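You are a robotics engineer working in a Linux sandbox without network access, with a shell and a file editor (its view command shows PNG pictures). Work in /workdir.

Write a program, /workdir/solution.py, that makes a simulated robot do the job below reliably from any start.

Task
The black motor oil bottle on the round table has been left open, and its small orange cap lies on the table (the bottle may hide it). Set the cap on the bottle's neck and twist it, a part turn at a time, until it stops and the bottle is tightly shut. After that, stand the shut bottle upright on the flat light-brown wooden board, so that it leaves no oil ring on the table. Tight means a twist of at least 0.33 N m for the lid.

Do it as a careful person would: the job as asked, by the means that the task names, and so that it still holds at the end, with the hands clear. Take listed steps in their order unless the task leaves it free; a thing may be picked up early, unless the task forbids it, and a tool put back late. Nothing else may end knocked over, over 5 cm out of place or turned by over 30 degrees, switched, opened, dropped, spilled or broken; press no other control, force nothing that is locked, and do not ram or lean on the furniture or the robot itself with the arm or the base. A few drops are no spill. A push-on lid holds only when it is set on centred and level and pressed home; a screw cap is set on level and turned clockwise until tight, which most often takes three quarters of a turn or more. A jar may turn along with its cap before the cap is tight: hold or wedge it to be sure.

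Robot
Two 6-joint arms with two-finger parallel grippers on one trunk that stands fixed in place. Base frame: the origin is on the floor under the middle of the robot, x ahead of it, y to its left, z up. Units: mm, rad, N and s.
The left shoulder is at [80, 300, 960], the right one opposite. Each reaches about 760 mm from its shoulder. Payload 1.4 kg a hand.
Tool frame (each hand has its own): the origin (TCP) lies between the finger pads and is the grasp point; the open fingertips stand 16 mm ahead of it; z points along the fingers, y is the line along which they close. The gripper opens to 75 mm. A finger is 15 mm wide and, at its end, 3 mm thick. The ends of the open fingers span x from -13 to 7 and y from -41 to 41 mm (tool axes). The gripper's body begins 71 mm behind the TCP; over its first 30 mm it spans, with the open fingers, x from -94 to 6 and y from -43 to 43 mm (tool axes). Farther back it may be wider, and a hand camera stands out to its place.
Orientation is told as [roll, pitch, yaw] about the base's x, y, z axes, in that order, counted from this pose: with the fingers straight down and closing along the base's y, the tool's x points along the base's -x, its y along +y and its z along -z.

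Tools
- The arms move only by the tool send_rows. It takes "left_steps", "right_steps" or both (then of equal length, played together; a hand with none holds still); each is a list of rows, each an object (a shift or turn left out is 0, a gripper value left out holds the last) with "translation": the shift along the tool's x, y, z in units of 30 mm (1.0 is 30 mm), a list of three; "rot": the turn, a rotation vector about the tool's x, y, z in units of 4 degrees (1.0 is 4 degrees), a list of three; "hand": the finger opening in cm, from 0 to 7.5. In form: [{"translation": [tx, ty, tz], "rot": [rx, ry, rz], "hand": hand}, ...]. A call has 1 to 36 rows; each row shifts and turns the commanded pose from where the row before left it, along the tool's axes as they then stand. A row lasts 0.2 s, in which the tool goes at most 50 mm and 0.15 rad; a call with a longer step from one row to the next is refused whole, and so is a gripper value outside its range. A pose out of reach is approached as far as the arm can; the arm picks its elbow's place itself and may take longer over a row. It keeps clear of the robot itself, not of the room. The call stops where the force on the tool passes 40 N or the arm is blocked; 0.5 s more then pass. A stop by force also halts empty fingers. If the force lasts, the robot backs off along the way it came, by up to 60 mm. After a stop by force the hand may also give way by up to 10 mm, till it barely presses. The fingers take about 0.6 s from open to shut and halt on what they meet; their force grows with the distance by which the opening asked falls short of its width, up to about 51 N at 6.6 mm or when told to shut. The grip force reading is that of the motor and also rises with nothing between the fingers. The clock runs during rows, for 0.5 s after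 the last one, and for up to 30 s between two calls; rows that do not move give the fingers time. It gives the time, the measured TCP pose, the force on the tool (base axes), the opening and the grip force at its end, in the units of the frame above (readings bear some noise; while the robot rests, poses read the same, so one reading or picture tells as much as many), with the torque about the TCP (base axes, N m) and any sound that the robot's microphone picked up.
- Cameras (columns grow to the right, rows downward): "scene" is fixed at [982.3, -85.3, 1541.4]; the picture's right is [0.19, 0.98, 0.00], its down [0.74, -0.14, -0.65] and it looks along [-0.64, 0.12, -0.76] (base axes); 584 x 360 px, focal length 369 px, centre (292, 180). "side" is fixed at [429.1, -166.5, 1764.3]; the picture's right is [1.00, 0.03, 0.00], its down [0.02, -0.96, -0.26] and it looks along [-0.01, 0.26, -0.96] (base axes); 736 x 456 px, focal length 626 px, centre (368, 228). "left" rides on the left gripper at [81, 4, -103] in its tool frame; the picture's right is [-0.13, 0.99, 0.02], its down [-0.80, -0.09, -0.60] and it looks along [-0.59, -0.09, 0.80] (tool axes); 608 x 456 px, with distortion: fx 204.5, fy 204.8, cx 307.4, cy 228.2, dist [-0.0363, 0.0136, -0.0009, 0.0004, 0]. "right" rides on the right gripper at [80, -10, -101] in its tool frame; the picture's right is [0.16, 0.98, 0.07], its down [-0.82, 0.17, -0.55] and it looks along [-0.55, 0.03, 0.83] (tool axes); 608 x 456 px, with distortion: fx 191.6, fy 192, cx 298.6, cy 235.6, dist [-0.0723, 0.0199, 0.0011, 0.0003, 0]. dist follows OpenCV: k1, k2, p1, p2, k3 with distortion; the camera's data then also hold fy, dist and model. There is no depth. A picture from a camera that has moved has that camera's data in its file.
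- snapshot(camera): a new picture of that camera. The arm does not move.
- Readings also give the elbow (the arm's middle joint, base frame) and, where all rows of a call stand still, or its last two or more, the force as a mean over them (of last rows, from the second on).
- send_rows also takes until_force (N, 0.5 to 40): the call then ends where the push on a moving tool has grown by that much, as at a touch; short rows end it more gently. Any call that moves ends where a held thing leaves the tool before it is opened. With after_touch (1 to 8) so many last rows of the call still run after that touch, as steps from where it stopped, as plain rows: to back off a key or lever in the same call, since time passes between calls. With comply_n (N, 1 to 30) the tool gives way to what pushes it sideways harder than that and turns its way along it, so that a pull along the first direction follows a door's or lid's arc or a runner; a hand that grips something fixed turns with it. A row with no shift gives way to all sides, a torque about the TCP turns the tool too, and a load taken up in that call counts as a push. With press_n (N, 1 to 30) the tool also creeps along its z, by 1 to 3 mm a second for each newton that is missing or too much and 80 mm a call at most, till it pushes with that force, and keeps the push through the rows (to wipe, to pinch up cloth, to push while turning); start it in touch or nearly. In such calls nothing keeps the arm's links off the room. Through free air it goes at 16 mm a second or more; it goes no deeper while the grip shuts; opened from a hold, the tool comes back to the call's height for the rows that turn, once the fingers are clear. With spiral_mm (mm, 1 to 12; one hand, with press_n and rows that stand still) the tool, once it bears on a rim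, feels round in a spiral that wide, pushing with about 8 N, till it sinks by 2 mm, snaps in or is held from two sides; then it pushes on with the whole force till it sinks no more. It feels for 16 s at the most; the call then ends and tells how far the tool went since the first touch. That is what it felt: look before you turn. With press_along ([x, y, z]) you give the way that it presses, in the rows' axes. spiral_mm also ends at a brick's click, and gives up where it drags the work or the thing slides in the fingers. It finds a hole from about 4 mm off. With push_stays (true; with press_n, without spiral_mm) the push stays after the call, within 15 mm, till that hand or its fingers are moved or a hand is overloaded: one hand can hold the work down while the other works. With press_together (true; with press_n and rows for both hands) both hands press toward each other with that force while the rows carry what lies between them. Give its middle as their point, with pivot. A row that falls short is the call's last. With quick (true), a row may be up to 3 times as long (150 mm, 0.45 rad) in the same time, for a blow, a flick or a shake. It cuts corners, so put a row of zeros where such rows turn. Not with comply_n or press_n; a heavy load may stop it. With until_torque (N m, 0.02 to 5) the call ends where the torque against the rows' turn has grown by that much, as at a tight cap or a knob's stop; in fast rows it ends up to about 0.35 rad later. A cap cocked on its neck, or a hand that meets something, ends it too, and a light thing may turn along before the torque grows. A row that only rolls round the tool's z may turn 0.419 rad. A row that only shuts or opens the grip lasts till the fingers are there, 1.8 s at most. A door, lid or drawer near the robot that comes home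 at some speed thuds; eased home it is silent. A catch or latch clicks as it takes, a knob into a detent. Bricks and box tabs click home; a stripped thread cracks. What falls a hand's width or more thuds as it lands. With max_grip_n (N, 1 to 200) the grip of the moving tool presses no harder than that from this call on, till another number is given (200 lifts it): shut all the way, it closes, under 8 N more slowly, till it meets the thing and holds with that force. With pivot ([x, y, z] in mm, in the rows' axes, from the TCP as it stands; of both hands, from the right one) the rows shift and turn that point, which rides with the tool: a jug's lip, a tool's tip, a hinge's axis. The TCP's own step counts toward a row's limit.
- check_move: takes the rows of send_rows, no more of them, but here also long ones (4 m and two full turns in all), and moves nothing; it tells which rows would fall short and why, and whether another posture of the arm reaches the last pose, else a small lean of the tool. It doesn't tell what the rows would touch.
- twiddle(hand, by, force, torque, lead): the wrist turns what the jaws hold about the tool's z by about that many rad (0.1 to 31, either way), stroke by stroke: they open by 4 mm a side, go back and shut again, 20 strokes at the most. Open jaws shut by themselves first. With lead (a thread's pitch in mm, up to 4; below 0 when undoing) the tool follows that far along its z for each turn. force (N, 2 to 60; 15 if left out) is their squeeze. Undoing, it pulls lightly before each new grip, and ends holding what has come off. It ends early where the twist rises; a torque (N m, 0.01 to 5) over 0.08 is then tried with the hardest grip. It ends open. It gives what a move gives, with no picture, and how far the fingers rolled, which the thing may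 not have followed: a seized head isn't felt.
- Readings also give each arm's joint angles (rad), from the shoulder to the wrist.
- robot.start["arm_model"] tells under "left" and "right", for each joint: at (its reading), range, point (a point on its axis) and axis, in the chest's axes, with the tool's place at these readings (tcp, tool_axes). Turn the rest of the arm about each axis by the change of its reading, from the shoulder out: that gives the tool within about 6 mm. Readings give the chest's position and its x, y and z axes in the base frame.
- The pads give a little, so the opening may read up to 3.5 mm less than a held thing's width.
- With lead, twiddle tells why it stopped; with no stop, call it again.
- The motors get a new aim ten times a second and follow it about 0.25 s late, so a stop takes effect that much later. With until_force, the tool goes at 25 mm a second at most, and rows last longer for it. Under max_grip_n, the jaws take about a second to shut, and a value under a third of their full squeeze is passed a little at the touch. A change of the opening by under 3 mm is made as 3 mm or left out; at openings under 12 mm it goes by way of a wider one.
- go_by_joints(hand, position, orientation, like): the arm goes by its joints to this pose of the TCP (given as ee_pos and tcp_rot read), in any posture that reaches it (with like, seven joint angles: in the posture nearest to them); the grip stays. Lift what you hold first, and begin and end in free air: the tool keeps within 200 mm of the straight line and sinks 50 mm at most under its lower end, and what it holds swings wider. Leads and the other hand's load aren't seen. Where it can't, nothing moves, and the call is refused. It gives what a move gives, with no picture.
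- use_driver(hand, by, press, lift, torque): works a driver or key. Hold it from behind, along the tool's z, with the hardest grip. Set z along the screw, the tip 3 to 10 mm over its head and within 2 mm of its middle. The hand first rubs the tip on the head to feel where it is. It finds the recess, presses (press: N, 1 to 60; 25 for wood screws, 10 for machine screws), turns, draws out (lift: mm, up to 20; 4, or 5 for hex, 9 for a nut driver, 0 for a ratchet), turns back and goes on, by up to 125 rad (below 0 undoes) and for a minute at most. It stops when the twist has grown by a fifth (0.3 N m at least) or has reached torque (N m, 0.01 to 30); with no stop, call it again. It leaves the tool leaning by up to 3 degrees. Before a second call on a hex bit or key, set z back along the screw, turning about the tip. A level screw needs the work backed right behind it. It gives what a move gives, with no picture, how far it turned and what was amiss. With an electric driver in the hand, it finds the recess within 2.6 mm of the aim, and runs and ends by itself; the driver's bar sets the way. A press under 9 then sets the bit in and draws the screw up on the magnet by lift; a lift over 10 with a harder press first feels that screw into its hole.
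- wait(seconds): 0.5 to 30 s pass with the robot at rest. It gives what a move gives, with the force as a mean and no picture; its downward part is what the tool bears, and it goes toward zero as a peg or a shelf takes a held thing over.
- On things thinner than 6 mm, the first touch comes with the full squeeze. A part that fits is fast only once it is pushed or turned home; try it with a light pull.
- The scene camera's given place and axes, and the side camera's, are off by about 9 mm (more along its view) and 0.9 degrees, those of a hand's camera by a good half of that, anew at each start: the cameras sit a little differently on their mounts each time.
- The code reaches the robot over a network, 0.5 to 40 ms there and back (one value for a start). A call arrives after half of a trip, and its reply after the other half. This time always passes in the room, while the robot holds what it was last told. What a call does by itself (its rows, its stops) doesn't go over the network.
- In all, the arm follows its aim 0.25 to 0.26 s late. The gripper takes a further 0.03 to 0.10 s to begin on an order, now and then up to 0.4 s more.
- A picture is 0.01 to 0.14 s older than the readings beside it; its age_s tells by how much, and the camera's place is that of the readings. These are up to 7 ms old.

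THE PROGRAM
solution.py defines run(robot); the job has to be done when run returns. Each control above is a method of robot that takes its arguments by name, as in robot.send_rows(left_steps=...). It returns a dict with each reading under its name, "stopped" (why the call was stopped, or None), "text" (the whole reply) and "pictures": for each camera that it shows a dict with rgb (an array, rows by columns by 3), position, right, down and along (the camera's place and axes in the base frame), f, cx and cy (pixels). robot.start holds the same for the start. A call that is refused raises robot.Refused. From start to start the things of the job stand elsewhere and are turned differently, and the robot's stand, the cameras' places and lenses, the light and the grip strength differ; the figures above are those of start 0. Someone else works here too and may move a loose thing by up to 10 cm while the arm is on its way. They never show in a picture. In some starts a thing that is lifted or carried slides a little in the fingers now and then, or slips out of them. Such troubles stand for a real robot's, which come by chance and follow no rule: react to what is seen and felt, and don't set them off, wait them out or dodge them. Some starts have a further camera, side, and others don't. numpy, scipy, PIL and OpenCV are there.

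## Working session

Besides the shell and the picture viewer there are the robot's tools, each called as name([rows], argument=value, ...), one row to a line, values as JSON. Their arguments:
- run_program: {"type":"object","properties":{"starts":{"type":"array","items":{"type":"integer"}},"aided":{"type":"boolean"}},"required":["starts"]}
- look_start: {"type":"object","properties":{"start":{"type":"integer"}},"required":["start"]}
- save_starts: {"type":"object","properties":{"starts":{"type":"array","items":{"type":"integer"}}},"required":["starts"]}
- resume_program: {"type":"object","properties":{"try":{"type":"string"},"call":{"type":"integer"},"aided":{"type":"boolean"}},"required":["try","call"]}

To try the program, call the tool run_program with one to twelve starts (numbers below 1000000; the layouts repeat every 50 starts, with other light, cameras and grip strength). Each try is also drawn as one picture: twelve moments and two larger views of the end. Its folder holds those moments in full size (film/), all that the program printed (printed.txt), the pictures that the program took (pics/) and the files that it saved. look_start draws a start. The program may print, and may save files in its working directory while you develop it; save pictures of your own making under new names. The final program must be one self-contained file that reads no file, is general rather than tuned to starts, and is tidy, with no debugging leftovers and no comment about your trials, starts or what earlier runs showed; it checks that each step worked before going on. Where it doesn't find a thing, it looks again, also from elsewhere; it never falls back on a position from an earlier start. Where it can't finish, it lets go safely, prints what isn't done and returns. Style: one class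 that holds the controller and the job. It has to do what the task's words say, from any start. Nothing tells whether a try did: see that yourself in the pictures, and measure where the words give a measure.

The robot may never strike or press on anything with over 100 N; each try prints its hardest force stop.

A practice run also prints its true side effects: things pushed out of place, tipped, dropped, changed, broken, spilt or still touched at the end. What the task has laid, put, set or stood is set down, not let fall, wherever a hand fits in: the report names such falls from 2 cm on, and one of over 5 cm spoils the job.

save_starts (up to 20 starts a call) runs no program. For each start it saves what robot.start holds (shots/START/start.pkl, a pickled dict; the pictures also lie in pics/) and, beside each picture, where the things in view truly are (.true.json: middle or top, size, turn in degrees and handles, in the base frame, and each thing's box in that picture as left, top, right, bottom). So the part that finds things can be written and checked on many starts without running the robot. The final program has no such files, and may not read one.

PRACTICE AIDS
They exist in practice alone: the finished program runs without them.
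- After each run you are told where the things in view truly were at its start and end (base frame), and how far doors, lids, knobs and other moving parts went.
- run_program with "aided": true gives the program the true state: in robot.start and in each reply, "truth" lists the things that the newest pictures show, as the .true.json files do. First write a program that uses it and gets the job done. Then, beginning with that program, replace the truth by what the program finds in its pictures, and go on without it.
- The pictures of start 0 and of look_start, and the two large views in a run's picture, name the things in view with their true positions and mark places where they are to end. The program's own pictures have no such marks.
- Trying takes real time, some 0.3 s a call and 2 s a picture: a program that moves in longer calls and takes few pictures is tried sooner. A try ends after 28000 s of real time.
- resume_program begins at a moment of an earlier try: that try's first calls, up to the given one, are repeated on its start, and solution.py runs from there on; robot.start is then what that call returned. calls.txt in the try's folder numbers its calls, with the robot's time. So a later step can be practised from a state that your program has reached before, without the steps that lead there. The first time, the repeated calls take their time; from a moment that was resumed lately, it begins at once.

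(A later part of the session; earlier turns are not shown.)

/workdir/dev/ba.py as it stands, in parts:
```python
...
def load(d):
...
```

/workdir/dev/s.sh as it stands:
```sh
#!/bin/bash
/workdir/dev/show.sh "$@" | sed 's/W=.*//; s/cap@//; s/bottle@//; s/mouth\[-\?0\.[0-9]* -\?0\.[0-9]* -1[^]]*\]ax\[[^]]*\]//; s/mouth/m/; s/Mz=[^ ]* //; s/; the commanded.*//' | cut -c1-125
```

resume_program(try="033_start49", call=131)

```text
start 49: the program ran to its end; ended at 281 s after 0 calls; force stops 0; side effects: table oil is still touched; table oil/cap is still touched; picture: runs/034_start49/film.png
truly, at the start (base frame, mm): motor oil bottle middle [474.0, -21.0, 836.0], turned 144.0 degrees; teak step middle [582.0, -120.0, 737.0], turned 45.0 degrees; rag bundle middle [679.0, 280.0, 808.0]; rag box middle [693.0, 233.0, 787.0], turned -85.0 degrees; lid middle [576.0, 63.0, 736.0], turned 13.0 degrees; trash bag roll middle [702.0, 186.0, 800.0], turned -85.0 degrees; chuck key middle [753.0, -144.0, 733.0], turned 155.0 degrees; service leaflet middle [787.0, -248.0, 725.0], its own corners [[712.0, -152.0, 725.0], [671.0, -285.0, 725.0], [863.0, -344.0, 725.0], [904.0, -210.0, 725.0]], 100% lying open; red caulk gun trigger middle [771.0, -108.0, 755.0], turned to -0.0 degrees (shut 0.0, open 24.0)
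truly, at the end (base frame, mm): motor oil bottle middle [465.0, -28.0, 837.0], turned -160.0 degrees; teak step middle [582.0, -120.0, 737.0], turned 45.0 degrees; lid middle [465.0, -28.0, 941.0], turned 72.0 degrees; red caulk gun rod middle [729.0, 2.0, 755.0], slid to -0.0 (shut 0.0, open 160.0); trash bag roll middle [702.0, 186.0, 800.0], turned -85.0 degrees; red caulk gun trigger middle [771.0, -108.0, 755.0], turned to -0.0 degrees (shut 0.0, open 24.0); chuck key middle [753.0, -144.0, 733.0], turned 155.0 degrees; rag box middle [693.0, 233.0, 787.0], turned -85.0 degrees; red caulk gun middle [851.0, -127.0, 755.0], turned -33.0 degrees; rag bundle middle [679.0, 280.0, 808.0]; service leaflet middle [787.0, -248.0, 725.0], its own corners [[712.0, -152.0, 725.0], [671.0, -285.0, 725.0], [863.0, -344.0, 725.0], [904.0, -210.0, 725.0]], 100% lying open
truly, parts that move: red caulk gun trigger turns from 0 (shut) to 24 (open) degrees: -0 at the start, -0 to -0 on the way, -0 at the end; red caulk gun rod slides from 0 (shut) to 160 (open) mm: -0 at the start, -0 to -0 on the way, -0 at the end
stopped in row 3 (left hand): the torque grew by the amount asked; the commanded pose is now the measured one [-0.08, 0.2, -0.18] [0.06, 0.18, 0.28] 34.7
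```

```bash
cd /workdir && cp /tmp/final_solution.py solution.py && md5sum solution.py runs/033_start49/solution.py
```

```text
530b2f1a0dcab86ff28f0976f4e2e5ed  solution.py
530b2f1a0dcab86ff28f0976f4e2e5ed  runs/033_start49/solution.py
```

View /tmp/m2.png

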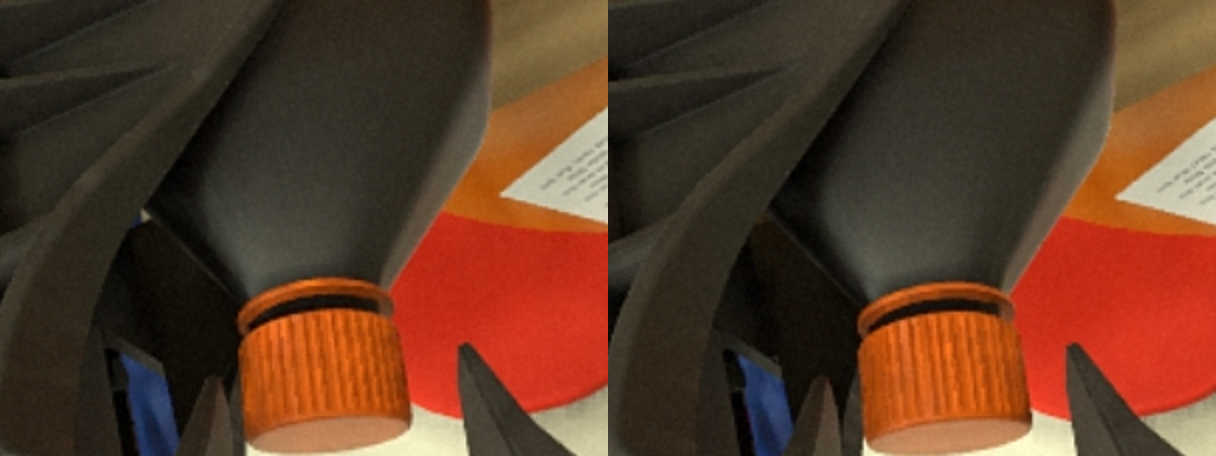

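```bash
cd /workdir && md5sum solution.py /tmp/final_solution.py runs/033_start49/solution.py; cp runs/033_start49/solution.py dev/final_033.py; grep -h -A4 "torque grew" runs/03[12]_*/out.txt | grep -E "torque grew|drive" | sed 's/the commanded.*//; s/mouth.*//' | cut -c1-110 | head -40; python3 - <<'E'
import pickle,glob
for d in sorted(glob.glob('/workdir/runs/03[12]_*'))+sorted(glob.glob('/workdir/runs/029_*')):
    L=pickle.load(open(d+'/log.pkl','rb'))
    o=[]
    for n,kw,r in L[1:]:
        if 'until_torque' in kw:
            st=r['stopped']; o.append(f"{('row'+st.split()[3]) if st else '-'}({r['left_moment'][2]:.2f},{r['right_moment'][2]:.2f})")
    print(d[-15:],' '.join(o[-4:]))
E
```

```text
530b2f1a0dcab86ff28f0976f4e2e5ed  solution.py
530b2f1a0dcab86ff28f0976f4e2e5ed  /tmp/final_solution.py
530b2f1a0dcab86ff28f0976f4e2e5ed  runs/033_start49/solution.py
   !146 stopped in row 9 (left hand): the torque grew by the amount asked; 
 149 drive l [488  -6 957] d[-0.3 -0.2  0.3] Mz=-0.07,0.1 
 150 drive l [487  -6 957] d[-0.3 -0.3  0.1] Mz=-0.08,0.01 
 152 drive l [489  -5 957] d[-0.7 -0.2  0.5] Mz=0.05,-0.07 
   !157 stopped in row 3 (left hand): the torque grew by the amount asked; 
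 160 drive l [488  -9 958] d[-0.1 -0.9  0.3] Mz=-0.11,0.15 
 161 drive l [488  -9 958] d[-0.1 -0.4  0.1] Mz=-0.07,0.11 
 163 drive l [490  -7 958] d[-0.9 -1.7  0.1] Mz=0.07,-0.07 
   !122 stopped in row 7 (left hand): the torque grew by the amount asked; 
 125 drive l [499  27 965] d[-0.1  0.1  0.3] Mz=0.03,0.03 
 126 drive l [499  27 965] d[-0.1 -0.2 -0. ] Mz=0.01,0.09 
 128 drive l [500  28 965] d[-0.3  0.5  0.3] Mz=0.08,-0.09 
   !133 stopped in row 3 (left hand): the torque grew by the amount asked; 
 136 drive l [498  25 966] d[ 0.1 -0.6  0.6] Mz=0.02,0.1 
 137 drive l [498  24 966] d[ 0.  -0.  -0.3] Mz=0.05,0.04 
 139 drive l [500  27 966] d[-0.3 -0.5  1.6] Mz=0.06,-0.01 
   !135 stopped in row 8 (left hand): the torque grew by the amount asked; 
 138 drive l [512  39 956] d[0.1 0.6 0.2] Mz=0.03,0.06 
 139 drive l [512  39 956] d[ 0.  -0.1 -0. ] Mz=0.02,-0.03 
 141 drive l [515  41 956] d[0.3 0.1 1. ] Mz=0.07,-0.04 
   !146 stopped in row 3 (left hand): the torque grew by the amount asked; 
 149 drive l [515  36 957] d[-0.5 -0.6 -0.4] Mz=0.03,-0.06 
 150 drive l [515  35 957] d[-0.1 -0.7  0.2] Mz=-0.05,-0.08 
 152 drive l [515  38 957] d[-1.4  0.3  0.1] Mz=0.03,-0.02 
   !133 stopped in row 8 (left hand): the torque grew by the amount asked; 
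 136 drive l [563 210 959] d[ 0.  -0.3  0. ] Mz=-0.02,0.02 
 137 drive l [563 209 959] d[-0.  -0.6 -0. ] Mz=0.03,0.03 
 139 drive l [564 210 959] d[-0.3 -0.4  0.9] Mz=0.08,-0.03 
   !144 stopped in row 3 (left hand): the torque grew by the amount asked; 
 147 drive l [564 208 958] d[ 0.6 -1.3  0.1] Mz=-0.04,0.03 
 148 drive l [564 207 958] d[ 0.3 -0.7 -0.1] Mz=-0.07,0.05 
 150 drive l [565 209 958] d[-0.  -1.3  0.7] Mz=0.05,-0.02 
   !125 stopped in row 7 (left hand): the torque grew by the amount asked; 
 128 drive l [544 188 940] d[-0.1 -0.2 -0.2] Mz=0.01,0.02 
 129 drive l [544 188 939] d[-0.2 -0.6 -0.1] Mz=-0.05,0.0 
 131 drive l [547 188 940] d[-0.6 -0.3 -0. ] Mz=0.04,0.02 
   !136 stopped in row 3 (left hand): the torque grew by the amount asked; 
 139 drive l [545 185 939] d[ 0.5 -1.3  0.6] Mz=-0.06,0.03 
 140 drive l [546 183 940] d[-0.2 -0.3 -0.2] Mz=-0.08,0.04 
 142 drive l [547 185 940] d[-0.2 -3.   2. ] Mz=-0.07,-0.05 
s/031_start3050 -(0.06,-0.06) -(0.11,-0.13) row9(-0.06,0.15) row3(-0.22,0.28)
s/031_start3102 -(0.09,0.00) -(0.13,-0.17) row7(0.03,0.01) row3(-0.23,0.23)
s/032_start3109 -(0.06,-0.02) -(0.12,-0.15) row8(-0.06,0.09) row3(-0.05,0.09)
s/032_start3112 -(0.07,0.01) -(0.09,-0.11) row8(-0.13,0.16) row3(-0.10,0.14)
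s/032_start3119 -(0.13,-0.06) -(0.13,0.00) row7(-0.19,0.26) row3(-0.19,0.27)
s/032_start3136 -(0.06,-0.05) -(0.12,-0.09) row8(-0.11,0.18) row3(-0.25,0.27)
029_start106728 -(0.14,0.08) -(0.07,-0.11) row8(-0.23,0.26) row3(-0.07,0.16)
029_start117832 -(0.16,-0.09) -(0.17,-0.09) row8(-0.12,0.16) row3(-0.29,0.27)
029_start128937 -(0.10,-0.13) -(0.14,-0.06) row8(-0.10,0.13) row3(-0.15,0.18)
029_start131102 -(0.10,-0.08) -(0.13,-0.05) row9(-0.01,0.03) row3(-0.14,0.17)
029_start142209 -(0.11,-0.02) -(0.16,0.01) row8(-0.10,0.12) row3(-0.16,0.19)
029_start153314 -(0.14,0.03) -(0.10,-0.02) row8(0.00,-0.01) row3(-0.27,0.22)
029_start164438 -(0.10,-0.03) -(0.15,-0.14) row10(-0.17,0.21) row3(-0.21,0.26)
/029_start51700 -(0.13,-0.05) -(0.09,-0.12) row8(-0.16,0.15) row3(-0.20,0.20)
/029_start62305 -(0.11,-0.10) -(0.11,-0.03) row8(0.01,0.11) row3(-0.23,0.34)
/029_start73412 -(0.09,0.10) -(0.06,-0.02) row10(-0.09,0.09) row3(-0.28,0.20)
/029_start84519 -(0.05,0.03) -(0.04,-0.02) row9(-0.07,0.07) row3(-0.12,0.21)
/029_start95623 -(0.17,0.00) -(0.15,-0.06) row6(-0.07,0.09) row3(-0.28,0.29)
```

```bash
cd /workdir && cat > solution.py <<'E'
import numpy as np
from scipy.spatial.transform import Rotation
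def run(robot):
    s = robot.start
    R = Rotation.from_euler("xyz", s["left_tcp_rot"]).as_matrix() @ np.diag([-1., 1, -1])
    down = R.T @ [0, 0, -1.]
    ahead = R[:, 2] * [1, 1, 0]; pivot = R.T @ (4 * ahead / np.linalg.norm(ahead))
    for k in range(14):
        r = robot.send_rows(left_steps=[{"rot": (down * 0.125 * (k > 0)).tolist()}] * 2 + [{}] * 3, pivot=pivot.tolist())
        t = {x["name"]: x for x in robot.snapshot(camera="scene")["truth"]}
        rel = (t["lid"]["yaw"] - t["motor oil bottle"]["yaw"]) % 360 if "lid" in t and "motor oil bottle" in t else None
        print(k, r["left_moment"][2], r["right_moment"][2], rel and round(rel, 1))
        if r["left_moment"][2] > 0.62: break
E
```

```text
(no output)
```

resume_program(try="033_start49", call=135, aided=true)

```text
start 49: the program ran to its end; ended at 296 s after 14 calls; force stops 0; side effects: table oil is still touched; table oil/cap is still touched; picture: runs/035_start49/film.png
truly, at the start (base frame, mm): motor oil bottle middle [474.0, -21.0, 836.0], turned 144.0 degrees; teak step middle [582.0, -120.0, 737.0], turned 45.0 degrees; rag bundle middle [679.0, 280.0, 808.0]; rag box middle [693.0, 233.0, 787.0], turned -85.0 degrees; lid middle [576.0, 63.0, 736.0], turned 13.0 degrees; trash bag roll middle [702.0, 186.0, 800.0], turned -85.0 degrees; chuck key middle [753.0, -144.0, 733.0], turned 155.0 degrees; service leaflet middle [787.0, -248.0, 725.0], its own corners [[712.0, -152.0, 725.0], [671.0, -285.0, 725.0], [863.0, -344.0, 725.0], [904.0, -210.0, 725.0]], 100% lying open; red caulk gun trigger middle [771.0, -108.0, 755.0], turned to -0.0 degrees (shut 0.0, open 24.0)
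truly, at the end (base frame, mm): motor oil bottle middle [465.0, -29.0, 837.0], turned -160.0 degrees; teak step middle [582.0, -120.0, 737.0], turned 45.0 degrees; lid middle [465.0, -29.0, 941.0], turned 71.0 degrees; red caulk gun rod middle [729.0, 2.0, 755.0], slid to -0.0 (shut 0.0, open 160.0); trash bag roll middle [702.0, 186.0, 800.0], turned -85.0 degrees; red caulk gun trigger middle [771.0, -108.0, 755.0], turned to -0.0 degrees (shut 0.0, open 24.0); chuck key middle [753.0, -144.0, 733.0], turned 155.0 degrees; rag box middle [693.0, 233.0, 787.0], turned -85.0 degrees; red caulk gun middle [851.0, -127.0, 755.0], turned -33.0 degrees; rag bundle middle [679.0, 280.0, 808.0]; service leaflet middle [787.0, -248.0, 725.0], its own corners [[712.0, -152.0, 725.0], [671.0, -285.0, 725.0], [863.0, -344.0, 725.0], [904.0, -210.0, 725.0]], 100% lying open
truly, parts that move: red caulk gun trigger turns from 0 (shut) to 24 (open) degrees: -0 at the start, -0 to -0 on the way, -0 at the end; red caulk gun rod slides from 0 (shut) to 160 (open) mm: -0 at the start, -0 to -0 on the way, -0 at the end
0 -0.02 -0.08 232.0
1 0.11 0.04 232.0
2 0.32 -0.27 232.0
3 0.35 -0.27 232.0
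4 0.53 -0.49 232.0
5 0.61 -0.42 231.0
6 0.67 -0.5 231.0
```

```bash
cd /workdir && cp dev/final_033.py solution.py && md5sum solution.py runs/033_start40/solution.py && python3 -c "import solution; print(solution.run)" && rm -rf __pycache__
```

```text
530b2f1a0dcab86ff28f0976f4e2e5ed  solution.py
530b2f1a0dcab86ff28f0976f4e2e5ed  runs/033_start40/solution.py
<function run at 0x7fa14089e3e0>
```

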